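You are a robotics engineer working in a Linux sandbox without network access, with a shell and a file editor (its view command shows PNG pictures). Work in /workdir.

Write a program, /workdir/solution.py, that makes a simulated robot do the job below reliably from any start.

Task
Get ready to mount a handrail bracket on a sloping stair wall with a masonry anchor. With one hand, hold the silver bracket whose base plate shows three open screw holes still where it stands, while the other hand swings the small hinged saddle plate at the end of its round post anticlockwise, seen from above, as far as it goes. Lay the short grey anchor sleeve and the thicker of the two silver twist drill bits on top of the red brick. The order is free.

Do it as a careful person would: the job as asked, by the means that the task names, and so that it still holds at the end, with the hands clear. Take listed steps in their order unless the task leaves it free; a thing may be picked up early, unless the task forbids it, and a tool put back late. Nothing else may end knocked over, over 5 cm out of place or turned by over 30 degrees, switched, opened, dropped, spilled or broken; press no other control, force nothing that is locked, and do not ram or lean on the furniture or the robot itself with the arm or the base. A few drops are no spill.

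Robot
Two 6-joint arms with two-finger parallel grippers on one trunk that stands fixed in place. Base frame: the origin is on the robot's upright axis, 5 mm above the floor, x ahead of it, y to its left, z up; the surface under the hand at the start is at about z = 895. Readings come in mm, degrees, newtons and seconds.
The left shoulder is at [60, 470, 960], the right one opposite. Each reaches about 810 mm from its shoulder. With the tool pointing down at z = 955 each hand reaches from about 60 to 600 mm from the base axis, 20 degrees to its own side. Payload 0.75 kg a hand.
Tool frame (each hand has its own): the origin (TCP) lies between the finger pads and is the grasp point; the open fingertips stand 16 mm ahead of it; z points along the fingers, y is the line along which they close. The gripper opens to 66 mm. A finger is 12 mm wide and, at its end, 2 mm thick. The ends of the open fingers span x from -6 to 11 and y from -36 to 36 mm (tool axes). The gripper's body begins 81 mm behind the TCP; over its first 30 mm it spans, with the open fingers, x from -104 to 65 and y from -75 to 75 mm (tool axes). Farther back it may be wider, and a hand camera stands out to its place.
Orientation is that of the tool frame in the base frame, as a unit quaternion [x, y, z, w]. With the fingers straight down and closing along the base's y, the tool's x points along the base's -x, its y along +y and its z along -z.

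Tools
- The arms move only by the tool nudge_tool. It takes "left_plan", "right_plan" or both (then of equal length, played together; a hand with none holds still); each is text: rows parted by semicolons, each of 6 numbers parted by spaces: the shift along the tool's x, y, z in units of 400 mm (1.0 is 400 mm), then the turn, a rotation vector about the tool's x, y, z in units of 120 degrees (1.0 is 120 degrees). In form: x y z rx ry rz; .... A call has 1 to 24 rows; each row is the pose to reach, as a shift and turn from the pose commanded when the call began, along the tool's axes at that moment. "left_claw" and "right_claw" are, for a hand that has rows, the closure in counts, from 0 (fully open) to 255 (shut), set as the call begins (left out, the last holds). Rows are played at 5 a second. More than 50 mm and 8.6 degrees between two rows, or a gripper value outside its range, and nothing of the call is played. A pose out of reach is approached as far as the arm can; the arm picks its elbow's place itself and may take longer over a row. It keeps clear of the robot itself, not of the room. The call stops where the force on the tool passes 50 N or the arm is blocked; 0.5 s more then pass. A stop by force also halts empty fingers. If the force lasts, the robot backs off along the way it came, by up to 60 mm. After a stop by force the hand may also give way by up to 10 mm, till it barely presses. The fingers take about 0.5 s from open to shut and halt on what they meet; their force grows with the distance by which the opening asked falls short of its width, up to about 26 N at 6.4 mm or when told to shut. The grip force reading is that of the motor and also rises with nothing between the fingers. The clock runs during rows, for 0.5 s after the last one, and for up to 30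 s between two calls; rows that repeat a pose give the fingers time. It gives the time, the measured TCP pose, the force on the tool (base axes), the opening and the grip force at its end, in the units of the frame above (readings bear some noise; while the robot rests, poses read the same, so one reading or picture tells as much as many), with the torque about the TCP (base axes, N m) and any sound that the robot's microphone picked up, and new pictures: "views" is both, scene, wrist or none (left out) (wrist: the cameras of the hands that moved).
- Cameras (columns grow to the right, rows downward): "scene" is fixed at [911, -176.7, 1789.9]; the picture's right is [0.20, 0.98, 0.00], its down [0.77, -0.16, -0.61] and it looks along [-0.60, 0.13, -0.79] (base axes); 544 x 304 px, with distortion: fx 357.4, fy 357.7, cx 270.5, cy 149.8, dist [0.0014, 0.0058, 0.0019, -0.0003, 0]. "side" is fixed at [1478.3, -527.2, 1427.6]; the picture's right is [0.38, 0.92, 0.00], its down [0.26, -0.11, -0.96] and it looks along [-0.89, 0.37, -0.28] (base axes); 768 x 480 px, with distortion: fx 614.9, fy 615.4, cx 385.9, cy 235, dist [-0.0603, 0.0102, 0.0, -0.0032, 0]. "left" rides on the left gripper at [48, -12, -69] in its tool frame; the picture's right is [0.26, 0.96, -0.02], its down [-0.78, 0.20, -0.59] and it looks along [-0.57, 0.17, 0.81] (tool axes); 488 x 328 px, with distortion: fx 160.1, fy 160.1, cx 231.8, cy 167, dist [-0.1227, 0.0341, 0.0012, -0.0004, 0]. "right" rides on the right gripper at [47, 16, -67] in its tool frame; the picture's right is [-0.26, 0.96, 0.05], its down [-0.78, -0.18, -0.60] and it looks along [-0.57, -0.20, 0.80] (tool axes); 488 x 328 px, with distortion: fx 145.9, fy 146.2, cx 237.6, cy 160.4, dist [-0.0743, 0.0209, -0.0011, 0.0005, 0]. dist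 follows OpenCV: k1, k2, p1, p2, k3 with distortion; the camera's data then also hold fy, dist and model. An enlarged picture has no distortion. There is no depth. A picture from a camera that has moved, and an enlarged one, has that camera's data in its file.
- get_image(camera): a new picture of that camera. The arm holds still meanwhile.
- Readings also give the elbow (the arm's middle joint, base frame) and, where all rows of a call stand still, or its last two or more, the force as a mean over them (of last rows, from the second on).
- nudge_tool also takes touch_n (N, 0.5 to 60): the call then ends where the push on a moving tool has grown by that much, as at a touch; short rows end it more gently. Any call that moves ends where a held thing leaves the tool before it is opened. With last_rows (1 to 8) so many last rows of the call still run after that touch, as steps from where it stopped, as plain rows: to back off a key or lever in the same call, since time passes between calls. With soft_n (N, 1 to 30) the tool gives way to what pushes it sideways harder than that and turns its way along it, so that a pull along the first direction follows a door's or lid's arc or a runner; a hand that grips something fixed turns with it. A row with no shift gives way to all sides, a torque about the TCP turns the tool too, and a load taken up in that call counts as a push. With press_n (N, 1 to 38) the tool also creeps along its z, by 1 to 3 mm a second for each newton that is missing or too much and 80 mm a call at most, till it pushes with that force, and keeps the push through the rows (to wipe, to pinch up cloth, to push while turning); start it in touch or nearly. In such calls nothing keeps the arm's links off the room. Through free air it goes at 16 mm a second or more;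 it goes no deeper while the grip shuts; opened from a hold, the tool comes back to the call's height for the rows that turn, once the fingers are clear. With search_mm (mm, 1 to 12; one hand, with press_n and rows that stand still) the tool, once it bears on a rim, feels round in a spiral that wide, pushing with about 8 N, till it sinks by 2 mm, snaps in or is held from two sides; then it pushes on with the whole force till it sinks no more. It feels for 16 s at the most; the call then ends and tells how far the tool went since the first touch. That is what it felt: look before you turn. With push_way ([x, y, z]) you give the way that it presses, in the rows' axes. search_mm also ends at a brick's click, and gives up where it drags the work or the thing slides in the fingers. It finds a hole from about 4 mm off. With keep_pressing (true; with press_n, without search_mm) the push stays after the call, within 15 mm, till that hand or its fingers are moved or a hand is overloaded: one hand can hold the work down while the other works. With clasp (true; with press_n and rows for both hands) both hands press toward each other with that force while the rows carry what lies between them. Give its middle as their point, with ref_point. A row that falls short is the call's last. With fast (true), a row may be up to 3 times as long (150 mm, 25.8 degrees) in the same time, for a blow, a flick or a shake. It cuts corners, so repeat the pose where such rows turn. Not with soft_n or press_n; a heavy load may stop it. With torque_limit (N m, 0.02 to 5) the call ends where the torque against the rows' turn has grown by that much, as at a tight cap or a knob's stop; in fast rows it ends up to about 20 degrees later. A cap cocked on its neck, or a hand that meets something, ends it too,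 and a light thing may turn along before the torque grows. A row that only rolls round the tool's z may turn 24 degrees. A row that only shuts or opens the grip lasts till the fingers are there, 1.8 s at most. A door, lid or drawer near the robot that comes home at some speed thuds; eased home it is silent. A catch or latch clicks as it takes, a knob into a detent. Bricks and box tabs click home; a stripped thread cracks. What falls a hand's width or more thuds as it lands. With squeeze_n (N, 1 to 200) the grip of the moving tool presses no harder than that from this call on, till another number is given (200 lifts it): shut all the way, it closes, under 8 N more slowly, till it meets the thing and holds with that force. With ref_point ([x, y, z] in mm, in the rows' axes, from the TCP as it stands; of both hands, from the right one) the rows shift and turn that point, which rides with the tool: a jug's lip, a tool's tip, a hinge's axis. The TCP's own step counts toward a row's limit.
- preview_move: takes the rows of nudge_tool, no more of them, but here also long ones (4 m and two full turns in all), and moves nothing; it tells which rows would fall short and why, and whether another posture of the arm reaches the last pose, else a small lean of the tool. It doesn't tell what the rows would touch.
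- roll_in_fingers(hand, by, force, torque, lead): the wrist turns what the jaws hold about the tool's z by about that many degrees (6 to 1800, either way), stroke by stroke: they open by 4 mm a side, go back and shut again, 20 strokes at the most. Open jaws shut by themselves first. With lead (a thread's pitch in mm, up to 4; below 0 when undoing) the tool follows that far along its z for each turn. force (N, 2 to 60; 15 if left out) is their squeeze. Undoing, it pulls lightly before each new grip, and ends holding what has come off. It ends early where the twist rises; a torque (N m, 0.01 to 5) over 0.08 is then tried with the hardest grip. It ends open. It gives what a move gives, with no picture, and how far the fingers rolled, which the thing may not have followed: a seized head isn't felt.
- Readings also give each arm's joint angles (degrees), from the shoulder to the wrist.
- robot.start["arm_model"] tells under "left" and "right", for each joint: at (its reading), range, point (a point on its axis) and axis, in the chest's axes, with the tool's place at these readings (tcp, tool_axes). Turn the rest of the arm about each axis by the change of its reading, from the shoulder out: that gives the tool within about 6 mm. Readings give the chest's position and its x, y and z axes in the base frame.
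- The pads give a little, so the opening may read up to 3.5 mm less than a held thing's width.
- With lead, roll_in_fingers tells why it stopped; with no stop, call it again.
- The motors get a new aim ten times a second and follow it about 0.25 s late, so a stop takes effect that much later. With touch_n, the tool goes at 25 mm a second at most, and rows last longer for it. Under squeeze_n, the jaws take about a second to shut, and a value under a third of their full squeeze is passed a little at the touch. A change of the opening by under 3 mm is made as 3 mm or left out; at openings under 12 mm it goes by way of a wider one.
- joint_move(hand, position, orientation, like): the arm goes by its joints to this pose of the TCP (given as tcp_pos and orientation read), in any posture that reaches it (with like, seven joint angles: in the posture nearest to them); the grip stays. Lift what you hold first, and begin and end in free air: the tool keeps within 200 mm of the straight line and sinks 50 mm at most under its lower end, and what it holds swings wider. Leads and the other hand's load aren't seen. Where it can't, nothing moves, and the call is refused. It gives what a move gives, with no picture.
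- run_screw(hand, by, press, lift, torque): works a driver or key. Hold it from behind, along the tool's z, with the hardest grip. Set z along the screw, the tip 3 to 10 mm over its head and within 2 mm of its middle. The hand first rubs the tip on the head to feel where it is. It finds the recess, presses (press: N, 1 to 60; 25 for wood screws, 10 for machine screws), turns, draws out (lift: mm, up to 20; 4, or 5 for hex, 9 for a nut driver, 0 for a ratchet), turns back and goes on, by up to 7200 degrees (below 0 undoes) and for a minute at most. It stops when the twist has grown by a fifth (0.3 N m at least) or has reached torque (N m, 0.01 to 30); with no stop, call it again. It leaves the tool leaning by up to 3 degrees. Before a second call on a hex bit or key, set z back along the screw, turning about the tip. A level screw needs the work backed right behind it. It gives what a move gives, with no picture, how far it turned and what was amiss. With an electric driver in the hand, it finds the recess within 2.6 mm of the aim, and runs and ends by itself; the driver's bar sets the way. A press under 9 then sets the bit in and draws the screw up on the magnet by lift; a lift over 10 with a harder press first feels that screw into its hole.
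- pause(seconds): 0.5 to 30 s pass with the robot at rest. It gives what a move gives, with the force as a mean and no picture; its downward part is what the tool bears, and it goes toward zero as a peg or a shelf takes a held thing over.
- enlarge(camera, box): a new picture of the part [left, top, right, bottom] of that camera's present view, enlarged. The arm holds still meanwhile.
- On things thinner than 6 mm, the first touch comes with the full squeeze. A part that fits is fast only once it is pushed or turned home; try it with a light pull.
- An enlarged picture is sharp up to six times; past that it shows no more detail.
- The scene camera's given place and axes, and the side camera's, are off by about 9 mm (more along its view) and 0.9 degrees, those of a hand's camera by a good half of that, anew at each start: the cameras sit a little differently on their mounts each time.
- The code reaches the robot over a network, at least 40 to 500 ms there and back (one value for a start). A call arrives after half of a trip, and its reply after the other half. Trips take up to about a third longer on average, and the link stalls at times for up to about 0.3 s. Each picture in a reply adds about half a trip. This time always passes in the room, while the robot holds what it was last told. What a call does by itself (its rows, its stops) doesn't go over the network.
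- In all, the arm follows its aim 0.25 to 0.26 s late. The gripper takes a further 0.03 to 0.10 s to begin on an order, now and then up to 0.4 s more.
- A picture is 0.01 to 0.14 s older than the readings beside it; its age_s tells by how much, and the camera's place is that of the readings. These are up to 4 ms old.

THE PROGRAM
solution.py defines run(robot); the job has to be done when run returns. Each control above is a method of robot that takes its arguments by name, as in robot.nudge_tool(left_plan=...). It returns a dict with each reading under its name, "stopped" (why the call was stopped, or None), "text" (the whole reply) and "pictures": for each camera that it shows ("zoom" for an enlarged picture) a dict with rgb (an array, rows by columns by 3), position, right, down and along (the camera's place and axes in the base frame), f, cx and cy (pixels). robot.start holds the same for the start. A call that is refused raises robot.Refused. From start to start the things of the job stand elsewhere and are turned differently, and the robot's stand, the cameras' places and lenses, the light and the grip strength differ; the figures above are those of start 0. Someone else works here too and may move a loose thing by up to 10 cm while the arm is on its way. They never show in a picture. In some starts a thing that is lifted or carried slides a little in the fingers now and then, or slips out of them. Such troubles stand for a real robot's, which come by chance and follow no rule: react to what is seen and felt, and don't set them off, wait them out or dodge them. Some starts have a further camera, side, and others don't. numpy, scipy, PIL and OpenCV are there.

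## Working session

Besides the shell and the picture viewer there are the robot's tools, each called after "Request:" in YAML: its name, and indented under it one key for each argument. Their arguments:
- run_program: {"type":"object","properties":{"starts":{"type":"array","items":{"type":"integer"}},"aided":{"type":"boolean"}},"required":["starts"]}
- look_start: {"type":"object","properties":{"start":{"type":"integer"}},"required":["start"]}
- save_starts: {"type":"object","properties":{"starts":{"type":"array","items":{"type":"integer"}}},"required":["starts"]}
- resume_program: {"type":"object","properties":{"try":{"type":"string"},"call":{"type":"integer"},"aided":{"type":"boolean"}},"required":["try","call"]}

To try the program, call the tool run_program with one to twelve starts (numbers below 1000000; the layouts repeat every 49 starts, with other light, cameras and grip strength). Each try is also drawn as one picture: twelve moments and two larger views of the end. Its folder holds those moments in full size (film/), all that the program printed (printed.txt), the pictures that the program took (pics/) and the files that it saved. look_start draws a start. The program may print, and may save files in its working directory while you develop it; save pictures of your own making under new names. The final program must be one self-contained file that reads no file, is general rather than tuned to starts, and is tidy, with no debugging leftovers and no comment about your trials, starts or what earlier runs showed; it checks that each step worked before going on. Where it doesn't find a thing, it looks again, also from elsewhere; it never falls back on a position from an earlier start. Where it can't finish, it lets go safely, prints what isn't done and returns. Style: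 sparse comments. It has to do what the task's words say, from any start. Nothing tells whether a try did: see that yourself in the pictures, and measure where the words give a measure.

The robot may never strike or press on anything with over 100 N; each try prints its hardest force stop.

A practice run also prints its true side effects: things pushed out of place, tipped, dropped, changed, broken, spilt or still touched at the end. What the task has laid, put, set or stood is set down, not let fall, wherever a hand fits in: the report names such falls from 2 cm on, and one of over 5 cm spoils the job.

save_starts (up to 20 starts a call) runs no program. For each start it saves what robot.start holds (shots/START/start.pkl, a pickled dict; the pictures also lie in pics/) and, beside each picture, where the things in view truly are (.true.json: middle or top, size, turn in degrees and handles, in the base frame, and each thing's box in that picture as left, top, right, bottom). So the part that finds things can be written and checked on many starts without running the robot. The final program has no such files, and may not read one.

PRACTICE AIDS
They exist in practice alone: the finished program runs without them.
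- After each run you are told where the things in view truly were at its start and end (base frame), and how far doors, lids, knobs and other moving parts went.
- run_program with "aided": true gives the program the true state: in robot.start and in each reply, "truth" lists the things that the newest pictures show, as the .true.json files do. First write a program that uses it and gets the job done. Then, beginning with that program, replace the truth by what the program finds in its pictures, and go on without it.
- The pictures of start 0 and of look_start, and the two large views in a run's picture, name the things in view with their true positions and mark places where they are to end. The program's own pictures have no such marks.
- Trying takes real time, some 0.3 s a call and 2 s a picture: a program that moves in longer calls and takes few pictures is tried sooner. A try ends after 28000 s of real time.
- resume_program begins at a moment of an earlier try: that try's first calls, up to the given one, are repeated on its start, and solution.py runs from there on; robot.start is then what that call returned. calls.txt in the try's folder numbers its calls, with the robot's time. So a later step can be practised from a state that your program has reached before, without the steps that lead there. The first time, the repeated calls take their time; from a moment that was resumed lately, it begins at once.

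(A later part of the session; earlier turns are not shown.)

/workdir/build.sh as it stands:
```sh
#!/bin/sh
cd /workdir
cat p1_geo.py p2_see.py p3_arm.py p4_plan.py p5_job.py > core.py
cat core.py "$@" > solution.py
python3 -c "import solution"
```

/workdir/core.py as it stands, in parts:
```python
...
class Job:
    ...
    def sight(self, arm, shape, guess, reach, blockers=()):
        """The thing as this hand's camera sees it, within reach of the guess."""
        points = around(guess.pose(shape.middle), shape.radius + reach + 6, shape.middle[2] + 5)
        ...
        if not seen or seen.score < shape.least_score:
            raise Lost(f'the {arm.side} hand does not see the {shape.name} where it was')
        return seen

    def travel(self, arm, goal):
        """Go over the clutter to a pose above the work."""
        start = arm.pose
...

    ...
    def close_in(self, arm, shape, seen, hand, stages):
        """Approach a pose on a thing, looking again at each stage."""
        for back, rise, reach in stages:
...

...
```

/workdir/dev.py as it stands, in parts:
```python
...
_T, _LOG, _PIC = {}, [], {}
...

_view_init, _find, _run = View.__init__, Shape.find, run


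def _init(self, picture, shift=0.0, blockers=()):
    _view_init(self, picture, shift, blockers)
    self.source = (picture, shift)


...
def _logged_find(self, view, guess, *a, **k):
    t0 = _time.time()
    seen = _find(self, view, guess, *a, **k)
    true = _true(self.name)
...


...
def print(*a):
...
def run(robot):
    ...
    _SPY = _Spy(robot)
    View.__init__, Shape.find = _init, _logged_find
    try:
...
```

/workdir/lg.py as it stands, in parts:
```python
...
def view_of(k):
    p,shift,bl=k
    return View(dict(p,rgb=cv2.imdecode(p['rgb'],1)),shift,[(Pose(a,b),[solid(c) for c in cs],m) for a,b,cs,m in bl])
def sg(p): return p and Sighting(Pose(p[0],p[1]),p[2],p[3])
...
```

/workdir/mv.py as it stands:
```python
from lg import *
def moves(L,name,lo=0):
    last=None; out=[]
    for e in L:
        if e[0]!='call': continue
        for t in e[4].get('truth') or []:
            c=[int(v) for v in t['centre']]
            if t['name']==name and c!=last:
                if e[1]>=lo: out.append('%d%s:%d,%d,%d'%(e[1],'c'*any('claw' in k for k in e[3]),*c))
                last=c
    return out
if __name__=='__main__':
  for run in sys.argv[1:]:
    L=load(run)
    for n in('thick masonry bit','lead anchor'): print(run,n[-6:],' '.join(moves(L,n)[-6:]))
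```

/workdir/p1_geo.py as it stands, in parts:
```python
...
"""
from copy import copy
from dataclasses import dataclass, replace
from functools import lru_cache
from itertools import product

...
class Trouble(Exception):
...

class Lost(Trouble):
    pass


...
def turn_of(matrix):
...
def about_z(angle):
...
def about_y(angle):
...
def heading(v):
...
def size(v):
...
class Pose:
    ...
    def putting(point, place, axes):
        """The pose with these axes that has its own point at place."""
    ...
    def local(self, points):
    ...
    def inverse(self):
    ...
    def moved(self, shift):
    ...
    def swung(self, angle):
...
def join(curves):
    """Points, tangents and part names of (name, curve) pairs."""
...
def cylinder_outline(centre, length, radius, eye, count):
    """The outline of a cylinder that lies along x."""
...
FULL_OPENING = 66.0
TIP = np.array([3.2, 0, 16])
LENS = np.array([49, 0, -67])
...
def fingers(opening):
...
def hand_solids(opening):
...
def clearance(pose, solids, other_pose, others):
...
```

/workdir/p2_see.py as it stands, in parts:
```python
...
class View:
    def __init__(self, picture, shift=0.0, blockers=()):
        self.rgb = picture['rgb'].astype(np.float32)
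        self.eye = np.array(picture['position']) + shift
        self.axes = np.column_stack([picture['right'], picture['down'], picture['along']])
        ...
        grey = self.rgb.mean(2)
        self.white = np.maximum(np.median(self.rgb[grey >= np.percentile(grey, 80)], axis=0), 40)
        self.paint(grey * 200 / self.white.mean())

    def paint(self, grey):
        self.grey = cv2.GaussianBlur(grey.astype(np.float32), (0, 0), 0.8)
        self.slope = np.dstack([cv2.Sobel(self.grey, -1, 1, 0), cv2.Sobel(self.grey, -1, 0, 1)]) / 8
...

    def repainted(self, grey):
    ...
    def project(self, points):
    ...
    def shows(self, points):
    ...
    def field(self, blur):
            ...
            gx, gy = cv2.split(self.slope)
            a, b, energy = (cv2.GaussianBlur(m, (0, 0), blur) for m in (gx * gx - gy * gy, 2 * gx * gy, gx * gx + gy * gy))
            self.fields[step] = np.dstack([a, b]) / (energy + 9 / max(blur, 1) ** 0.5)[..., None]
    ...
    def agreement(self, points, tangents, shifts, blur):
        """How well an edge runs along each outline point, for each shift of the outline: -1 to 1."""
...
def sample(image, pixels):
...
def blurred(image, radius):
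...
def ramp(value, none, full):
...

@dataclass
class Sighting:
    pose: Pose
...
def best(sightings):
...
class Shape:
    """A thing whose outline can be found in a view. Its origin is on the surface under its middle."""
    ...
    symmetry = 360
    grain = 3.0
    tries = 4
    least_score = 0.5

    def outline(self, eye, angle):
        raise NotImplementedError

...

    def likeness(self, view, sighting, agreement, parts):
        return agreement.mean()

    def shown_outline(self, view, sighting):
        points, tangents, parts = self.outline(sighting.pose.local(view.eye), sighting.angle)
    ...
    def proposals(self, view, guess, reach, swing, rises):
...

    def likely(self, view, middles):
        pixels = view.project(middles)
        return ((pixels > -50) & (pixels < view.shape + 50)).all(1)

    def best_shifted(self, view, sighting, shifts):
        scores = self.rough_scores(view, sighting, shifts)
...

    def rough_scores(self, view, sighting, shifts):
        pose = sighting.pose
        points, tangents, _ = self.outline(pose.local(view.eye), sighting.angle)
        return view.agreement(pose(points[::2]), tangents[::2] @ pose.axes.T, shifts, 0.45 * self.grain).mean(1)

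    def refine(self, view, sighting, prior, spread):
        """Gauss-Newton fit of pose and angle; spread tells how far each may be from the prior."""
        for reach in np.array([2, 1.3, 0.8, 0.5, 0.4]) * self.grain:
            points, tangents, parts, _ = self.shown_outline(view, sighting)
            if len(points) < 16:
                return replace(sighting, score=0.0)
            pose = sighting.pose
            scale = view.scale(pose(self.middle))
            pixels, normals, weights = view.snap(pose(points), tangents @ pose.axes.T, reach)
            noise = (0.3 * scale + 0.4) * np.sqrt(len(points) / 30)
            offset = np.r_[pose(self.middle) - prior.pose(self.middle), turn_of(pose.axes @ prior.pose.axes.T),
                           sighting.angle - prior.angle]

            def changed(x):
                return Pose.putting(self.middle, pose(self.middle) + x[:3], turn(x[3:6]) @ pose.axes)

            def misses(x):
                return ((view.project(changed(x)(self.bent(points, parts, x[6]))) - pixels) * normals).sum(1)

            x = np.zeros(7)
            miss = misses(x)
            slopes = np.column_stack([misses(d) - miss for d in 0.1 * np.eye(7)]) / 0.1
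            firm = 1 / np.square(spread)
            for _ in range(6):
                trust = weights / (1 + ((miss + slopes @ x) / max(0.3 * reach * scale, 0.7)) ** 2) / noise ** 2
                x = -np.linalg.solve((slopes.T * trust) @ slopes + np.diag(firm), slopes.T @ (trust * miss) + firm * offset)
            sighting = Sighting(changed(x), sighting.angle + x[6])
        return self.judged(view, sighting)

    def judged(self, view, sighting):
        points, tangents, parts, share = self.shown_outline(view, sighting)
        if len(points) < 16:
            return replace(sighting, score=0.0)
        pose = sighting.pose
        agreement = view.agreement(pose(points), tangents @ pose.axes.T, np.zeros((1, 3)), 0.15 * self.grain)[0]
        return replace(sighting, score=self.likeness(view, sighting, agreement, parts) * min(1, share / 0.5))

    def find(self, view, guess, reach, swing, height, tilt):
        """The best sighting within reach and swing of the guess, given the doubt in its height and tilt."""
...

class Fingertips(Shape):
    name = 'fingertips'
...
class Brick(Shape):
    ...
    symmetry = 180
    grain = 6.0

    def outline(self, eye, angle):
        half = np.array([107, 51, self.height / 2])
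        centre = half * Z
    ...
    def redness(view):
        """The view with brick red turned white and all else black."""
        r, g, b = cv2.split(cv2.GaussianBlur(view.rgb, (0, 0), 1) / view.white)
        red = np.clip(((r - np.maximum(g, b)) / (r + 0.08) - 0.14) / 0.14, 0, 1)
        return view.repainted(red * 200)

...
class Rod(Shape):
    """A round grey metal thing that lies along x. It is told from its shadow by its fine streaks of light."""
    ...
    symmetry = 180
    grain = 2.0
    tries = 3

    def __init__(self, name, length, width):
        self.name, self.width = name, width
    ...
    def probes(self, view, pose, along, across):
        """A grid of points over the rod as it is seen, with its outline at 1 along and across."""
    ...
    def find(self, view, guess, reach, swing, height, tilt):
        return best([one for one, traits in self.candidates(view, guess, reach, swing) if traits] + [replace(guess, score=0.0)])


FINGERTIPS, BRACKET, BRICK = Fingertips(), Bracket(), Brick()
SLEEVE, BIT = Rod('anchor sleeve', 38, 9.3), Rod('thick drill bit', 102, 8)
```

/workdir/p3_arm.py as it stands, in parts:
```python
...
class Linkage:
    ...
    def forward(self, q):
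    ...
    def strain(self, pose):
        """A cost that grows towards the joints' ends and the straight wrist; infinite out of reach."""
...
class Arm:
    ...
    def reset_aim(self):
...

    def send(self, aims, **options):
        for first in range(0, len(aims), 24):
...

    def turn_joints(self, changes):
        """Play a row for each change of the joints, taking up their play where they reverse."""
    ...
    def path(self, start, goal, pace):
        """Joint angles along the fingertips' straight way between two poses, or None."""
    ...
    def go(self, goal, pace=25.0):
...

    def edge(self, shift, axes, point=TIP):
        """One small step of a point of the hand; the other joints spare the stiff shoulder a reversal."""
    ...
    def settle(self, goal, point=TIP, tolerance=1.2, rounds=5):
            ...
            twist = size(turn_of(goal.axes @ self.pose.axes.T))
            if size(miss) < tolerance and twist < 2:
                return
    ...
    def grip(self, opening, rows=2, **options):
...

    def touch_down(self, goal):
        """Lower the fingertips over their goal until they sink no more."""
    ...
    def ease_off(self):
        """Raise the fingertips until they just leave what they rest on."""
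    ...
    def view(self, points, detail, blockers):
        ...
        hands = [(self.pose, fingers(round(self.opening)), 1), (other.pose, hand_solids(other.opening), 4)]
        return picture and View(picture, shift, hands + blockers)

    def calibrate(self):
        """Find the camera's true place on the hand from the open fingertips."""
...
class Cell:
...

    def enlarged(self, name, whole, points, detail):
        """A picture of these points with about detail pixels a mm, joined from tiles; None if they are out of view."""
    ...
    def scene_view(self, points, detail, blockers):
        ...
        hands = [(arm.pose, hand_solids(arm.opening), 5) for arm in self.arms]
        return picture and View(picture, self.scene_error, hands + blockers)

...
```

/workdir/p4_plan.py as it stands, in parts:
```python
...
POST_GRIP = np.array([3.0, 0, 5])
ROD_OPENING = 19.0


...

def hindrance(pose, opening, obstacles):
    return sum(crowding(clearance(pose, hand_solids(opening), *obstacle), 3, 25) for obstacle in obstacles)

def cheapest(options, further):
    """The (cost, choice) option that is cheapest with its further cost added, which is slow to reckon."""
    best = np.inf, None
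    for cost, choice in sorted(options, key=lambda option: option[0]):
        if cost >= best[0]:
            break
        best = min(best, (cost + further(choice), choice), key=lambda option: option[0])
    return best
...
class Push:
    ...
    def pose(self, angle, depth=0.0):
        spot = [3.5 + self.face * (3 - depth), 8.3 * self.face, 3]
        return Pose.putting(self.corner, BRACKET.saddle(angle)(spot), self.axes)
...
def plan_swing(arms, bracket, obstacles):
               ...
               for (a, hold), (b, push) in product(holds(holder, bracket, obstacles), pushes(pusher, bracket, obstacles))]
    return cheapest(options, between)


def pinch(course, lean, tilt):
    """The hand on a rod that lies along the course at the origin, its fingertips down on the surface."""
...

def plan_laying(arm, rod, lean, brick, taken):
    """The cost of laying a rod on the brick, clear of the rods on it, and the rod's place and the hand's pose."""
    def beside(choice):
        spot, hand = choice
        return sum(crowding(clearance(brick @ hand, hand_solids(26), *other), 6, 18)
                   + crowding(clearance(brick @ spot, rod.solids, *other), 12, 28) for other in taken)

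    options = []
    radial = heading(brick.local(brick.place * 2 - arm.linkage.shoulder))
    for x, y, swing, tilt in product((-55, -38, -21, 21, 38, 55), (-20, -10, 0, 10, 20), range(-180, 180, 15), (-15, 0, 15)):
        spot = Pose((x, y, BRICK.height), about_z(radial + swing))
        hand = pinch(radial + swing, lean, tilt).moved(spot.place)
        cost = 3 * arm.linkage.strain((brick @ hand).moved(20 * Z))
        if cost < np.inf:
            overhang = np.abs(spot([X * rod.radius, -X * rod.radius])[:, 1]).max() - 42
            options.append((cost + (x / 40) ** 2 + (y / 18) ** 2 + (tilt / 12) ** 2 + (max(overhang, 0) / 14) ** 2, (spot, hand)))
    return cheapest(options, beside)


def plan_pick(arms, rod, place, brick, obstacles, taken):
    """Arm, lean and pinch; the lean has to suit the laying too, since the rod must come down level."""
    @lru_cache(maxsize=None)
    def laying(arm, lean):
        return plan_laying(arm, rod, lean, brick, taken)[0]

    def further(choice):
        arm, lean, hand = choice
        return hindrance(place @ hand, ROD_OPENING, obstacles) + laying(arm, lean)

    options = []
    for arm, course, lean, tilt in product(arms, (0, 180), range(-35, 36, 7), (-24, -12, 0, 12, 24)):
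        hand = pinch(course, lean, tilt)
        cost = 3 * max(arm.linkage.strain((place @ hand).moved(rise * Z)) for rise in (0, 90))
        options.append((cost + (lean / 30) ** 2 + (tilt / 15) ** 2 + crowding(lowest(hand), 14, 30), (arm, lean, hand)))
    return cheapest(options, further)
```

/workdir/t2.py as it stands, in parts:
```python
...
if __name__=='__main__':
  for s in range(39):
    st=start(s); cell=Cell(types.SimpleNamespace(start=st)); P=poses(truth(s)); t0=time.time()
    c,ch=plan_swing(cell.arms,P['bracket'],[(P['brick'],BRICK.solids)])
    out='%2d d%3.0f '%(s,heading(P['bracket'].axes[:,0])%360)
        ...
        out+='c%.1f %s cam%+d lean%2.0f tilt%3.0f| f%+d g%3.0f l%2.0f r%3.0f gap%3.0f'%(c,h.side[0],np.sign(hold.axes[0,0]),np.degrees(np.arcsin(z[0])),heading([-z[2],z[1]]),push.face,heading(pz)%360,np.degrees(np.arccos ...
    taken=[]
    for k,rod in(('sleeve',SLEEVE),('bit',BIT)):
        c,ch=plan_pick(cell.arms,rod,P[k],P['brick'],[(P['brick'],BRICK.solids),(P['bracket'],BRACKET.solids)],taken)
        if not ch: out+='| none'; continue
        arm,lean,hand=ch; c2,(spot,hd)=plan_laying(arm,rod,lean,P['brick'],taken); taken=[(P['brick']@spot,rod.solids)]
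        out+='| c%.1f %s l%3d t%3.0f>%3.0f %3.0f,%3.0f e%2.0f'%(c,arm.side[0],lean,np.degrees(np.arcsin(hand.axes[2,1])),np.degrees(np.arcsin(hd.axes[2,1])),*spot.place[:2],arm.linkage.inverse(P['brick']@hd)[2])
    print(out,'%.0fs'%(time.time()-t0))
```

View /workdir/v/a.png

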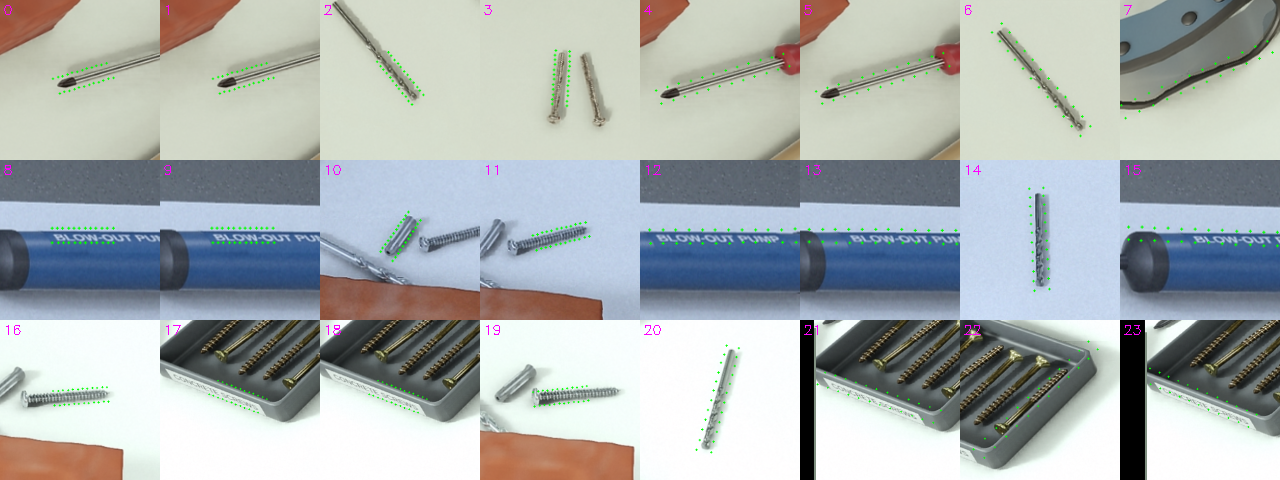

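```bash
cd /workdir
python3 - <<'EOF'
s=open('p2_see.py').read()
s=s.replace('''    def __init__(self, picture, shift=0.0, blockers=()):
        self.rgb = picture['rgb'].astype(np.float32)
''','''    def __init__(self, picture, shift=0.0, blockers=(), cast=1):
        self.rgb = (picture['rgb'] / cast).astype(np.float32)
''')
s=s.replace('''        self.white = np.maximum(np.median(self.rgb[grey >= np.percentile(grey, 80)], axis=0), 40)
        self.paint(grey * 200 / self.white.mean())
''','''        white = np.maximum(np.median(self.rgb[grey >= np.percentile(grey, 75)], axis=0), 40)
        self.cast = white / white.mean()
        self.paint(grey * 200 / white.mean())
''')
s=s.replace("cv2.split(cv2.GaussianBlur(view.rgb, (0, 0), 1) / view.white)","cv2.split(blurred(view.rgb, 1))")
s=s.replace("red = np.clip(((r - np.maximum(g, b)) / (r + 0.08) - 0.14) / 0.14, 0, 1)\n        return view.repainted(red * 200)","return view.repainted(200 * ramp((r - np.maximum(g, b)) / (r + 15), 0.14, 0.28))")
s=s.replace("cv2.GaussianBlur(grey.astype(np.float32), (0, 0), 0.8)","blurred(grey.astype(np.float32), 0.8)").replace("cv2.GaussianBlur(m, (0, 0), blur)","blurred(m, blur)")
i=s.index("    def find(self, view, guess, reach, swing, height, tilt):"); j=s.index("class Fingertips")
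s=s[:i]+'''    def find(self, view, guess, reach, swing, height):
        """The best sighting within reach and swing of the guess, given the doubt in its height."""
        def fit(start):
            prior = replace(start, pose=start.pose.moved((guess.pose.place - start.pose.place) * Z))
            return self.refine(view, start, prior, np.array([200, 200, height, 3, 3, 400, 30]))

        rises = height * np.arange(-2, 3) if height > 5 else (0,)
        seen = best([replace(guess, score=0.0)] + [fit(fit(one)) for one in self.proposals(view, guess, reach, swing, rises)])
        nudges = np.vstack([view.axes.T, -view.axes.T]) * self.grain
        seen = best([seen] + [fit(replace(seen, pose=seen.pose.moved(nudge))) for nudge in nudges])
        return best([seen, fit(self.hinged(view, seen))])


'''+s[j:]
s=s.replace('''    def likeness(self, view, sighting, agreement, parts):
        return agreement.mean()

''','''    def hinged(self, view, sighting):
        return sighting

    def likeness(self, view, sighting, agreement, parts):
        return agreement.mean()

''')
s=s.replace('''    def outline(self, eye, angle):
        curves = cylinder_outline(np.array([18.5''','''    def hinged(self, view, sighting):
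        return best([self.judged(view, replace(sighting, angle=angle)) for angle in np.linspace(-self.stop, self.stop, 17)])

    def outline(self, eye, angle):
        curves = cylinder_outline(np.array([18.5''')
s=s.replace('''    def rough_scores(self, view, sighting, shifts):
        points = sighting.pose(self.outline(''','''    def likely(self, view, middles):
        return (sample(view.grey, view.project(middles[:, None]))[:, 0] > 100) | ~view.shows(middles)

    def rough_scores(self, view, sighting, shifts):
        points = sighting.pose(self.outline(''')
s=s.replace("half = np.array([107, 51, self.height / 2])","half = np.array([106.5, 50, self.height / 2])")
i=s.index("    def rough_scores(self, view, sighting, shifts):\n        margin = 2.5"); j=s.index("FINGERTIPS, BRACKET, BRICK =")
s=s[:i]+'''    def rough_scores(self, view, sighting, shifts):
        body = self.probes(view, sighting.pose, np.linspace(-0.9, 0.9, 8), [-1.5, -1.15, -0.7, 0, 0.7, 1.15, 1.5])
        ends = self.probes(view, sighting.pose, self.past_ends([-4.5, -1.5, 1.5, 4.5]), [0])
        body, ends = (sample(view.grey, view.project(points.reshape(-1, 3) + shifts[:, None])) for points in (body, ends))
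        ends = ends.reshape(-1, 2, 4) @ [0.25, 0.25, -0.25, -0.25]
        return body @ np.tile([-1, -1, 1.2, 1.6, 1.2, -1, -1], 8) / 90 + 0.15 * (ends.min(1) + ends.mean(1))

    def past_ends(self, distances):
        return np.outer([-1, 1], 1 + np.array(distances) / self.radius).ravel()

    def likely(self, view, middles):
        return sample(view.grey, view.project(middles[:, None]))[:, 0] > -0.1

    def refined(self, view, sighting, height):
        level = sighting.pose.place[2]
        for step in (1.2, 0.8, 0.5, 0.3):
            shifts = step * np.array(list(product(range(-2, 3), range(-2, 3), [0]))) @ sighting.pose.axes.T
            ray = (view.eye - sighting.pose(self.middle)) * 0.04 * step
            poses = [sighting.pose.swung(np.degrees(k * step / self.radius)).moved(n * ray)
                     for k, n in product((-1, 0, 1), (-1, 0, 1))]
            sighting = max((self.best_shifted(view, Sighting(pose), shifts) for pose in poses),
                           key=lambda s: s.score - 0.01 * ((s.pose.place[2] - level) / height) ** 2)
        return sighting

    def traits(self, view, sheen, pose):
        def seen(image, along, across):
            return sample(image, view.project(self.probes(view, pose, along, across)))

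        along = np.linspace(-0.92, 0.92, 24)
        along = along[view.shows(self.probes(view, pose, along, [-0.7, 0.7])).all(1)]
        if len(along) < 8:
            return None
        core = self.probes(view, pose, along, [-0.5, 0, 0.5]).reshape(-1, 3)
        beyond = self.past_ends([3, 5, 7])
        colour = seen(view.rgb, along, [-0.4, 0, 0.4]).mean((0, 1))
        ground = np.median(seen(view.rgb, along, [-2, 2]), axis=0) + 10
        tips = seen(view.rgb, self.past_ends([6]), [0])[:, 0][view.shows(self.probes(view, pose, self.past_ends([6]), [0])[:, 0])] + 10
        around = np.log(np.vstack([ground, tips]))
        return dict(
            share=len(along) / 24,
            filled=np.percentile(seen(sheen.grey, along, [-0.5, 0, 0.5]).max(1), 15),
            width=np.percentile((seen(sheen.grey, along, np.linspace(-2, 2, 60)) > 0.3).mean(1), 40) * 2,
            runs_on=seen(sheen.grey, beyond, [-0.3, 0.3]).reshape(2, -1).mean(1).max(),
            lengthwise=view.agreement(core, pose.axes[:, 0], np.zeros((1, 3)), 1.0).mean(),
            tint=np.ptp(colour) / colour.mean(), light=colour.mean() / ground.mean(1).max(),
            hue=np.ptp(around - around.mean(1, keepdims=True), axis=0).max(), even=np.ptp(around.mean(1)))

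    def candidates(self, view, guess, reach, swing, height):
        sheen = self.sheen(view, guess.pose(self.middle))
        fits = [self.refined(sheen, one, height) for one in self.proposals(sheen, guess, reach, swing, (0,))]
        return [(one, self.traits(view, sheen, one.pose)) for one in fits]

    def verdict(self, t):
        return t and (ramp(t['filled'], -0.8, 0) * ramp(t['width'], 0.62, 0.78) * ramp(t['runs_on'], 0.6, 0.05) * ramp(t['lengthwise'], 0.1, 0.35)
                * ramp(t['tint'], 0.4, 0.2) * ramp(t['hue'], 0.4, 0.2)) or 0

    def find(self, view, guess, reach, swing, height):
        return best([replace(one, score=one.score * self.verdict(t)) for one, t in self.candidates(view, guess, reach, swing, height)]
                    + [replace(guess, score=0.0)])


'''+s[j:]
s=s.replace("    grain = 2.0\n    tries = 3\n","    grain = 2.0\n    detail = 2.8\n    least_score = 0.42\n")
s=s.replace("    grain = 3.0\n    tries = 4\n","    grain = 3.0\n    detail = 1.0\n    tries = 4\n").replace("    grain = 6.0\n","    grain = 6.0\n    detail = 0.5\n")
s=s.replace("Rod('anchor sleeve', 38, 9.3)","Rod('anchor sleeve', 37, 9.3)")
open('p2_see.py','w').write(s)

s=open('p3_arm.py').read()
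s=s.replace("View(picture, shift, hands + blockers)","View(picture, shift, hands + blockers, self.camera.cast)")
s=s.replace("View(picture, self.scene_error, hands + blockers)","View(picture, self.scene_error, hands + blockers, self.scene.cast)")
i=s.index("    def send(self"); j=s.index("    def turn_joints")
s=s[:i]+'''    def rows(self, aims):
        origin = self.linkage.forward(self.aim).inverse()
        steps = [origin @ self.linkage.forward(q) for q in aims]
        return ';'.join(' '.join(f'{v:.6f}' for v in np.r_[s.place / 400, turn_of(s.axes) / 120]) for s in steps)

    def send(self, aims, **options):
        for first in range(0, len(aims), 24):
            self.cell.play({self: aims[first:first + 24]}, **options)

'''+s[j:]
s=s.replace('''    def enlarged(self, name''','''    def play(self, aims, **options):
        """Play each arm's joint aims as rows, together."""
        reply = self.robot.nudge_tool(**{f'{arm.side}_plan': arm.rows(rows) for arm, rows in aims.items()}, **options)
        self.readings.update(reply)
        for arm, rows in aims.items():
            arm.aim = rows[-1]
        if reply['stopped'] or 'out of reach' in reply['text']:
            for arm in aims:
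                arm.reset_aim()
            raise Trouble(f"a move fell short: {reply['stopped'] or 'out of reach'}")

    def enlarged(self, name''')
s=s.replace('''    def edge(self, shift''','''    def swing_to(self, goal):
        """Go by the joints, which also works from a stretched or odd posture."""
        joints = self.linkage.inverse(goal)
        like = np.insert(joints * self.linkage.signs, 2, 0)
        reply = self.cell.robot.joint_move(hand=self.side, position=goal.place.tolist(), like=like.tolist(),
                                           orientation=Rotation.from_matrix(goal.axes).as_quat().tolist())
        self.cell.readings.update(reply)
        self.reset_aim()
        if reply['stopped']:
            raise Trouble(f"a move fell short: {reply['stopped']}")
        self.aim = joints

    def edge(self, shift''')
open('p3_arm.py','w').write(s)

s=open('p4_plan.py').read()
s=s.replace("ROD_OPENING = 19.0\n","")
s=s.replace("def hindrance(pose, opening, obstacles):\n    return sum(crowding(clearance(pose, hand_solids(opening), *obstacle), 3, 25) for obstacle in obstacles)",
"def hindrance(pose, opening, obstacles):\n    return 12 * sum(crowding(clearance(pose, hand_solids(opening), *obstacle), -10, 26) for obstacle in obstacles)")
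s=s.replace("8.3 * self.face","9 * self.face")
s=s.replace("range(-180, 180, 15), (-15, 0, 15))","range(-180, 180, 20), (-30, -15, 0, 15, 30))")
s=s.replace("(-55, -38, -21, 21, 38, 55), (-20, -10, 0, 10, 20)","(-60, -40, -20, 20, 40, 60), (-22, -11, 0, 11, 22)")
s=s.replace("(tilt / 12) ** 2 + (max(overhang","(tilt / 24) ** 2 + (max(overhang").replace("hand_solids(26), *other), 6, 18)","hand_solids(18), *other), 4, 16)")
s=s.replace("hindrance(place @ hand, ROD_OPENING, obstacles)","hindrance(place @ hand, rod.width + 8, obstacles)")
s=s.replace("range(-35, 36, 7), (-24, -12, 0, 12, 24))","range(-32, 33, 8), range(-30, 31, 10))").replace("(lean / 30) ** 2 + (tilt / 15) ** 2","(lean / 26) ** 2 + (tilt / 14) ** 2")
open('p4_plan.py','w').write(s)
EOF
cat > p5_job.py <<'EOF'
# The job

class Job:
    bench = [(x, y) for y in (0, 240, -240, 480, -480) for x in (400, 560)]

    def __init__(self, robot):
        self.cell = Cell(robot)
        self.troubles = (Trouble, robot.Refused)
        self.table = 895.0
        self.known = {}
        self.swung = False

    # Looking

    def obstacles(self, but):
        return [(seen.pose, shape.solids) for shape, seen in self.known.items() if shape.bulky and shape is not but]

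    def scan(self, camera, shape, centre, reach, height):
        """The thing within reach of a place, however it is turned, or None."""
        blockers = [(pose, solids, 3) for pose, solids in self.obstacles(shape)] if camera == self.cell.scene_view and shape.bulky else []
        view = camera(around(centre + shape.middle, reach + shape.radius, shape.middle[2]), shape.detail, blockers)
        seen = view and shape.find(view, Sighting(Pose(centre)), reach, 180, height)
        if not seen or seen.score < shape.least_score:
            return None
        return replace(seen, pose=seen.pose.level())

    def look_out(self, shape, centre):
        """Search a part of the bench with the nearer hand's camera, from high above it."""
        arm = min(self.cell.arms, key=lambda one: size(one.linkage.shoulder - centre))
        self.park(self.cell.other(arm))
        for lean in range(0, -50, -6):
            axes = attitude(heading(arm.linkage.shoulder - centre), lean)
            gaze = axes @ about_y(-16) @ Z
            pose = Pose.putting(LENS, centre + gaze * 350 / gaze[2], axes)
            if arm.linkage.strain(pose) < 1:
                self.travel(arm, pose)
                arm.calibrate()
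                return self.scan(arm.view, shape, centre, 160, 10)
        return None

    def survey(self, shape, first=None):
        """Find a thing on the bench: a bulky one with the scene camera, else from one lookout after another."""
        spots = [np.array([x, y, self.table]) for x, y in self.bench]
        if first is not None:
            spots = [np.r_[first[:2], self.table]] + sorted(spots, key=lambda spot: size(spot - first))
        overviews = (self.scan(self.cell.scene_view, shape, np.array([500, y, self.table]), 270, 1) for y in (50, -450, 550))
        lookouts = (self.look_out(shape, spot) for spot in spots)
        for seen in chain(overviews, lookouts) if shape.bulky else lookouts:
            if seen:
                self.known[shape] = seen
                return seen
        raise Hopeless(f'the {shape.name} is nowhere in sight')

    def sight(self, arm, shape, guess, reach):
        """The thing as this hand's camera sees it, within reach of the guess."""
        view = arm.view(around(guess.pose(shape.middle), shape.radius + reach + 10, shape.middle[2] + 5), shape.detail, [])
        seen = view and shape.find(view, guess, reach, 4 + reach / 3, min(3 + reach / 5, 10))
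        if not seen or seen.score < shape.least_score:
            raise Trouble(f'the {arm.side} hand does not see the {shape.name} where it was')
        return seen

    def align_scene(self, bracket):
        """Make the scene camera and the table's height agree with what a hand has seen from close by."""
        seen = self.scan(self.cell.scene_view, BRACKET, bracket.pose.place, 70, 1)
        if seen:
            self.cell.scene_error += bracket.pose.place - seen.pose.place
        self.table = bracket.pose.place[2]
        self.known[BRACKET] = bracket

    # Moving

    def travel(self, arm, goal, height=210):
        """Go over the clutter to a pose above the work."""
        for level in (height, 170, 130, 0):
            way = [pose.moved(max(self.table + min(level, height) - pose(TIP)[2], 0) * Z) for pose in (arm.pose, goal)] + [goal]
            if all(arm.path(a, b, 25) is not None for a, b in zip([arm.pose] + way, way)):
                for pose in way:
                    arm.settle(pose, tolerance=10, rounds=2)
                return
        raise Trouble(f'the {arm.side} arm finds no way to its goal')

    def park(self, arm):
        way = np.array([190, -0.3 * arm.linkage.shoulder[1], 0])
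        place = (arm.linkage.shoulder + way) * [1, 1, 0] + (self.table + 300) * Z
        goal = Pose.putting(TIP, place, attitude(heading(-way), 0))
        if size(arm.pose(TIP) - place) > 40:
            try:
                self.travel(arm, goal)
            except self.troubles:
                arm.swing_to(goal)

    def clear_away(self):
        """Back off from the work and park; a hand that holds something lets go last."""
        for arm in sorted(self.cell.arms, key=lambda one: -one.opening):
            with suppress(*self.troubles):
                if arm.pose(TIP)[2] < self.table + 100:
                    arm.release()
                    arm.settle(backed(arm.pose, 35, 5), tolerance=10, rounds=2)
            with suppress(*self.troubles):
                self.park(arm)
                if arm.opening < FULL_OPENING - 1:
                    arm.grip(FULL_OPENING)

    def close_in(self, arm, shape, seen, hand, stages):
        """Approach a pose on a thing, looking again at each stage."""
        for back, rise, reach in stages:
            arm.settle(backed(seen.pose @ hand, back, rise), tolerance=1 + (back + rise) / 12)
            seen = self.sight(arm, shape, seen, reach)
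        return seen

    # The saddle

    def swing_saddle(self):
        self.survey(BRICK)
        bracket = self.survey(BRACKET)
        holder, hold, pusher, push = plan_swing(self.cell.arms, bracket.pose, self.obstacles(BRACKET))
        self.travel(holder, backed(bracket.pose @ hold, 50, 45))
        holder.calibrate()
        seen = self.sight(holder, BRACKET, bracket, 55)
        seen = self.close_in(holder, BRACKET, seen, hold, [(50, 10, 15), (20, 0, 8), (0, 0, 6)])
        holder.settle(seen.pose @ hold, POST_GRIP, 0.8)
        holder.clasp(16, 26)
        self.travel(pusher, backed(seen.pose.level() @ push.pose(seen.angle), 50, 35))
        pusher.calibrate()
        self.push_saddle(holder, pusher, push, self.sight(pusher, BRACKET, replace(seen, pose=seen.pose.level()), 35))
        self.swung = True
        self.clear_away()
        self.align_scene(Sighting(seen.pose.level(), BRACKET.stop))

    def push_saddle(self, holder, pusher, push, seen):
        seen = self.close_in(pusher, BRACKET, seen, push.pose(seen.angle, -10), [(20, 5, 12), (0, 0, 6)])
        pusher.settle(seen.pose @ push.pose(seen.angle, -4), push.corner)
        held = holder.pose
        slack = {arm: arm.aim for arm in (holder, pusher)}
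        angles = []
        for _ in range(24):
            seen = self.sight(pusher, BRACKET, seen, 5)
            angles.append(seen.angle)
            saddle = seen.pose @ BRACKET.saddle(seen.angle)
            goal = seen.pose @ push.pose(seen.angle)
            miss = (goal(push.corner) - pusher.pose(push.corner)) @ saddle.axes
            print('  miss', np.round(miss, 1), np.round(held.place - holder.pose.place, 1))
            if len(angles) > 2 and min(angles[-3:]) > BRACKET.stop - 5:
                break
            if miss[0] * push.face > 6:
                pusher.go(pusher.pose.moved(8 * push.face * saddle.axes[:, 1]), 4)
                raise Trouble('the finger slid off the saddle')
            pusher.edge(saddle.axes @ [-2.2 * push.face, 0.5 * miss[1], 0.5 * miss[2]], goal.axes, push.corner)
            drift = held(POST_GRIP) - holder.pose(POST_GRIP)
            if size(drift[:2]) > 0.5:
                holder.edge(drift * [1, 1, 0], holder.pose.axes, POST_GRIP)
        self.cell.play({arm: np.linspace(arm.aim, aim, 6)[1:] for arm, aim in slack.items()})
        pusher.settle(backed(seen.pose @ push.pose(angles[0], -6), 12), tolerance=4)
        if self.sight(pusher, BRACKET, seen, 8).angle < BRACKET.stop - 5:
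            raise Trouble('the saddle is short of its stop')

    # The rods

    def is_laid(self, rod):
        brick = self.survey(BRICK).pose
        seen = self.scan(self.cell.scene_view, rod, brick(BRICK.height * Z), 100, 1)
        if seen and (np.abs(brick.local(seen.pose.place)[:2]) < [100, 45]).all():
            self.known[rod] = seen
            return True
        return False

    def lay(self, rod):
        brick = self.survey(BRICK)
        place = self.survey(rod, brick.pose.place - 140 * X)
        taken = [(seen.pose, shape.solids) for shape, seen in self.known.items() if not shape.bulky and shape is not rod]
        arm, lean, hand = plan_pick(self.cell.arms, rod, place.pose, brick.pose, self.obstacles(rod), taken)
        self.park(self.cell.other(arm))
        self.travel(arm, backed(place.pose @ hand, 0, 95))
        seen = self.sight(arm, rod, place, 50)
        arm.grip(rod.width + 8, 1)
        seen = self.close_in(arm, rod, seen, hand, [(0, 50, 15), (0, 20, 7)])
        arm.settle(backed(seen.pose @ hand, 0, 12))
        arm.touch_down(seen.pose @ hand)
        print('down', np.round(seen.pose.local(arm.pose(TIP)) - hand(TIP), 1))
        arm.clasp(rod.width, 20)
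        arm.go(backed(arm.pose, 0, 30), 8)
        _, (spot, hand) = plan_laying(arm, rod, lean, brick.pose, taken)
        self.travel(arm, backed(brick.pose @ hand, 0, 45), BRICK.height + 45)
        seen = self.sight(arm, BRICK, brick, 110)
        arm.settle(backed(seen.pose @ hand, 0, 20), tolerance=3)
        arm.touch_down(seen.pose @ hand)
        print('down', np.round(seen.pose.local(arm.pose(TIP)) - hand(TIP), 1))
        arm.ease_off()
        arm.release()
        self.known[rod] = Sighting(brick.pose @ spot)

    def achieve(self, step, is_done):
        for _ in range(2):
            try:
                step()
                self.clear_away()
                if is_done():
                    return True
            except Hopeless as trouble:
                print(trouble)
                self.clear_away()
                return False
            except self.troubles as trouble:
                print(f'{trouble}; trying again')
                self.clear_away()
        return False


def run(robot):
    job = Job(robot)
    for arm in job.cell.arms:
        arm.calibrate()
    job.clear_away()
    print('saddle', job.achieve(job.swing_saddle, lambda: job.swung))
    for rod in (BIT, SLEEVE):
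        print(rod.name, job.achieve(lambda: job.lay(rod), lambda: job.is_laid(rod) or True))
EOF
python3 - <<'EOF'
s=open('/workdir/p1_geo.py').read()
s=s.replace("class Lost(Trouble)","class Hopeless(Trouble)").replace("from copy import copy","from contextlib import suppress\nfrom copy import copy").replace("from itertools import product","from itertools import chain, product")
open('/workdir/p1_geo.py','w').write(s)
s=open('/workdir/p3_arm.py').read()
s=s.replace('''    def touch_down(self''','''    def clasp(self, width, force):
        self.grip(0, squeeze_n=force)
        if not width - 3.6 < self.opening < width + 3:
            raise Trouble(f'the {self.side} hand holds {self.opening:.0f} mm where {width:.0f} mm were meant')

    def release(self):
        if self.opening < FULL_OPENING - 12:
            self.grip(self.opening + 9 + max(self.opening - 9, 0))

    def touch_down(self''')
s=s.replace("if size(miss) < tolerance and twist < 2:","if size(miss) < tolerance and twist < 2 + tolerance / 3:")
open('/workdir/p3_arm.py','w').write(s)
s=open('/workdir/p4_plan.py').read()
s=s.replace("    return cheapest(options, between)\n","    return chosen(options, between, 'the bracket is not within reach of both hands')\n")
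s=s.replace("    return cheapest(options, further)\n","    return chosen(options, further, f'no hand can take the {rod.name} to the brick')\n")
s=s.replace('''@dataclass
class Push''','''def chosen(options, further, excuse):
    _, choice = cheapest(options, further)
    if choice is None:
        raise Hopeless(excuse)
    return choice


@dataclass
class Push''')
s=s.replace("    best = np.inf, None\n","    lead = np.inf, None\n").replace("if cost >= best[0]:","if cost >= lead[0]:").replace("        best = min(best, (cost","        lead = min(lead, (cost").replace("    return best\n","    return lead\n")
open('/workdir/p4_plan.py','w').write(s)
s=open('/workdir/dev.py').read()
s=s.replace("_view_init, _find, _run = View.__init__, Shape.find, run","_view_init, _find, _rfind, _run = View.__init__, Shape.find, Rod.find, run")
s=s.replace("def _init(self, picture, shift=0.0, blockers=()):\n    _view_init(self, picture, shift, blockers)\n    self.source = (picture, shift)","def _init(self, picture, shift=0.0, blockers=(), cast=1):\n    _view_init(self, picture, shift, blockers, cast)\n    self.source = (dict(picture, cast=cast), shift)")
s=s.replace("seen = _find(self, view","seen = (_find if self.bulky else _rfind)(self, view").replace("View.__init__, Shape.find = _init, _logged_find","View.__init__, Shape.find, Rod.find = _init, _logged_find, _logged_find\n    _LOG.append(('start', {k: v for k, v in robot.start.items() if k != 'pictures'}))")
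open('/workdir/dev.py','w').write(s)
s=open('/workdir/lg.py').read()
s=s.replace("for a,b,cs,m in bl])","for a,b,cs,m in bl],p.get('cast',1))")
open('/workdir/lg.py','w').write(s)
s=open('/workdir/t2.py').read()
s=s.replace("c,ch=plan_swing(cell.arms,P['bracket'],[(P['brick'],BRICK.solids)])","ch=None")
s=s.replace("(('sleeve',SLEEVE),('bit',BIT))","(('bit',BIT),('sleeve',SLEEVE))").replace("c,ch=plan_pick(","ch=plan_pick(").replace("'| c%.1f %s l%3d","'| gap%2.0f %s l%3d").replace("%(c,arm.side[0]","%(min(clearance(P[k]@hand,hand_solids(17),P[o],O.solids) for o,O in(('brick',BRICK),('bracket',BRACKET))),arm.side[0]")
open('/workdir/t2.py','w').write(s)
EOF
./build.sh dev.py && python3 t2.py | awk 'NR%3==1 || NR==33 || NR==17'
```

```text
Traceback (most recent call last):
  File "/workdir/t2.py", line 13, in <module>
    st=start(s); cell=Cell(types.SimpleNamespace(start=st)); P=poses(truth(s)); t0=time.time()
                      ~~~~^^^^^^^^^^^^^^^^^^^^^^^^^^^^^^^^^
  File "/workdir/core.py", line 849, in __init__
    self.arms = [Arm(self, side) for side in ('left', 'right')]
                 ~~~^^^^^^^^^^^^
  File "/workdir/core.py", line 690, in __init__
    self.camera = View(picture)
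                  ~~~~^^^^^^^^^
  File "/workdir/core.py", line 193, in __init__
    self.bend = (picture.get('dist') or [0, 0])[:2]
                 ^^^^^^^^^^^^^^^^^^^^^^^^^^^^^
ValueError: The truth value of an array with more than one element is ambiguous. Use a.any() or a.all()
```

```bash
cd /workdir && sed -i "s/(picture.get('dist') or \[0, 0\])\[:2\]/picture.get('dist', [0, 0])[:2]/" p2_see.py && ./build.sh dev.py && python3 t2.py | awk 'NR%3==1 || NR==33 || NR==17'
```

```text
 0 d262 | gap33 l l 16 t  0>-15  20,  0 e61| gap32 l l  0 t  0>-15  40, 22 e62 3s
 3 d301 | gap25 l l -8 t-10>-30  20,  0 e58| gap36 l l-16 t  0>-15  60, 11 e54 2s
 6 d260 | gap30 r l-32 t  0>-30 -20, 11 e55| gap16 r l-32 t 20>-30  20, 22 e51 2s
 9 d210 | gap10 l l-24 t-20> 30 -40,-22 e45| gap36 l l-32 t  0> 30  20,-22 e44 1s
12 d267 | gap32 l l  0 t-10>-30  20,  0 e63| gap46 l l-16 t  0>-15  40, 22 e54 3s
15 d281 | gap35 l l-24 t  0> 15  20,  0 e59| gap61 l l-24 t  0> 15 -20, 11 e53 2s
16 d206 | gap24 l l -8 t 30> 30  40,  0 e55| gap44 l l 24 t  0>-30  60, 22 e67 2sTraceback (most recent call last):
  File "/workdir/t2.py", line 21, in <module>
    ch=plan_pick(cell.arms,rod,P[k],P['brick'],[(P['brick'],BRICK.solids),(P['bracket'],BRACKET.solids)],taken)
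  File "/workdir/core.py", line 1040, in plan_pick
    return chosen(options, further, f'no hand can take the {rod.name} to the brick')
  File "/workdir/core.py", line 947, in chosen
    raise Hopeless(excuse)
core.Hopeless: no hand can take the anchor sleeve to the brick
```

```bash
cd /workdir && python3 - <<'EOF'
s=open('p4_plan.py').read()
i=s.index("def plan_laying"); j=s.index("def plan_pick")
s=s[:i]+'''def plan_laying(arm, rod, lean, brick, taken):
    """The cost of laying a rod on the brick, clear of the rods on it, and the hand's pose for that."""
    def hand_at(x, y, course, tilt):
        return pinch(course, lean, tilt).moved([x, y, BRICK.height])

    def further(choice):
        hand = brick @ hand_at(*choice)
        cost = 3 * arm.linkage.strain(hand.moved(20 * Z))
        if cost < np.inf:
            spot = brick @ Pose((*choice[:2], BRICK.height), about_z(choice[2]))
            for other in taken:
                cost += crowding(clearance(spot, rod.solids, *other), 14, 38)
                cost += crowding(clearance(hand, fingers(18), *other), 5, 18)
        return cost

    options = []
    for x, y, course, tilt in product(range(-80, 81, 20), range(-33, 34, 11), range(0, 360, 20), range(-45, 46, 15)):
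        ends = np.abs([x, y]) + rod.radius * np.abs(about_z(course)[:2, 0])
        overhang = max(0, *(ends - [92, 40]))
        options.append(((x / 45) ** 2 + (y / 20) ** 2 + (tilt / 24) ** 2 + (overhang / 12) ** 2, (x, y, course, tilt)))
    cost, choice = cheapest(options, further)
    return cost, choice and hand_at(*choice)


'''+s[j:]
s=s.replace("def pinch(course","@lru_cache(maxsize=None)\ndef pinch(course")
open('p4_plan.py','w').write(s)
s=open('p5_job.py').read()
s=s.replace("_, (spot, hand) = plan_laying","_, hand = plan_laying").replace("Sighting(brick.pose @ spot)","Sighting(Pose((brick.pose @ hand)(TIP), (brick.pose @ hand).axes @ about_y(-lean)).level())")
open('p5_job.py','w').write(s)
s=open('t2.py').read()
s=s.replace("c2,(spot,hd)=plan_laying(arm,rod,lean,P['brick'],taken);","c2,hd=plan_laying(arm,rod,lean,P['brick'],taken); spot=Pose(hd(TIP),hd.axes@about_y(-lean)); assert abs(spot.axes[2,0])<.01; spot=spot.level();")
s=s.replace("    taken=[]\n","    taken=[]; out+='r%d'%min(size((P['brick'].place-a.linkage.shoulder)[:2]) for a in cell.arms)\n").replace("for s in range(39):","for s in (0,1,6,9,16,18,27,32):").replace("%3.0f,%3.0f e","%3.0f,%3.0f c%3.0f e").replace("*spot.place[:2],","*spot.place[:2],heading(spot.axes[:,0])%180,")
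open('t2.py','w').write(s)
EOF
./build.sh dev.py && python3 t2.py
```

```text
 0 d262 r597| gap33 l l 16 t  0>-15   0,  0 c 20 e59| gap47 l l-24 t  0> 15 -40, 22 c 20 e65 3s
 1 d306 r654| gap32 l l  0 t-10>-30  20, 11 c160 e57| gap42 l l -8 t  0>-30  60, 33 c160 e70 3s
 6 d260 r702| gap30 r l-32 t  0>-30 -20, 11 c160 e54| gap19 r l 24 t-20> 30   0, 33 c160 e53 2s
 9 d210 r713| gap23 l l-16 t-20> 45 -20,-11 c  0 e56| gap36 l l-32 t  0>-45  60,-22 c100 e51 2s
16 d206 r671| gap24 l l -8 t 30> 30  40,  0 c140 e55| gap44 l l 24 t  0>-15  60, 22 c160 e58 2s
18 d227 r715| gap28 l l  0 t-30>-45  20, 11 c140 e56| gap28 l l-24 t-10>-30  80, 11 c120 e57 2s
27 d236 r696| gap27 l l  0 t-30>-45  20,  0 c140 e61| gap29 l l-16 t-10> 30  60, 11 c140 e53 2s
32 d222 r643| gap11 r l-16 t  0>-30   0,  0 c 20 e56| gap15 r l -8 t-20>-30 -40, 22 c 20 e70 2s
```

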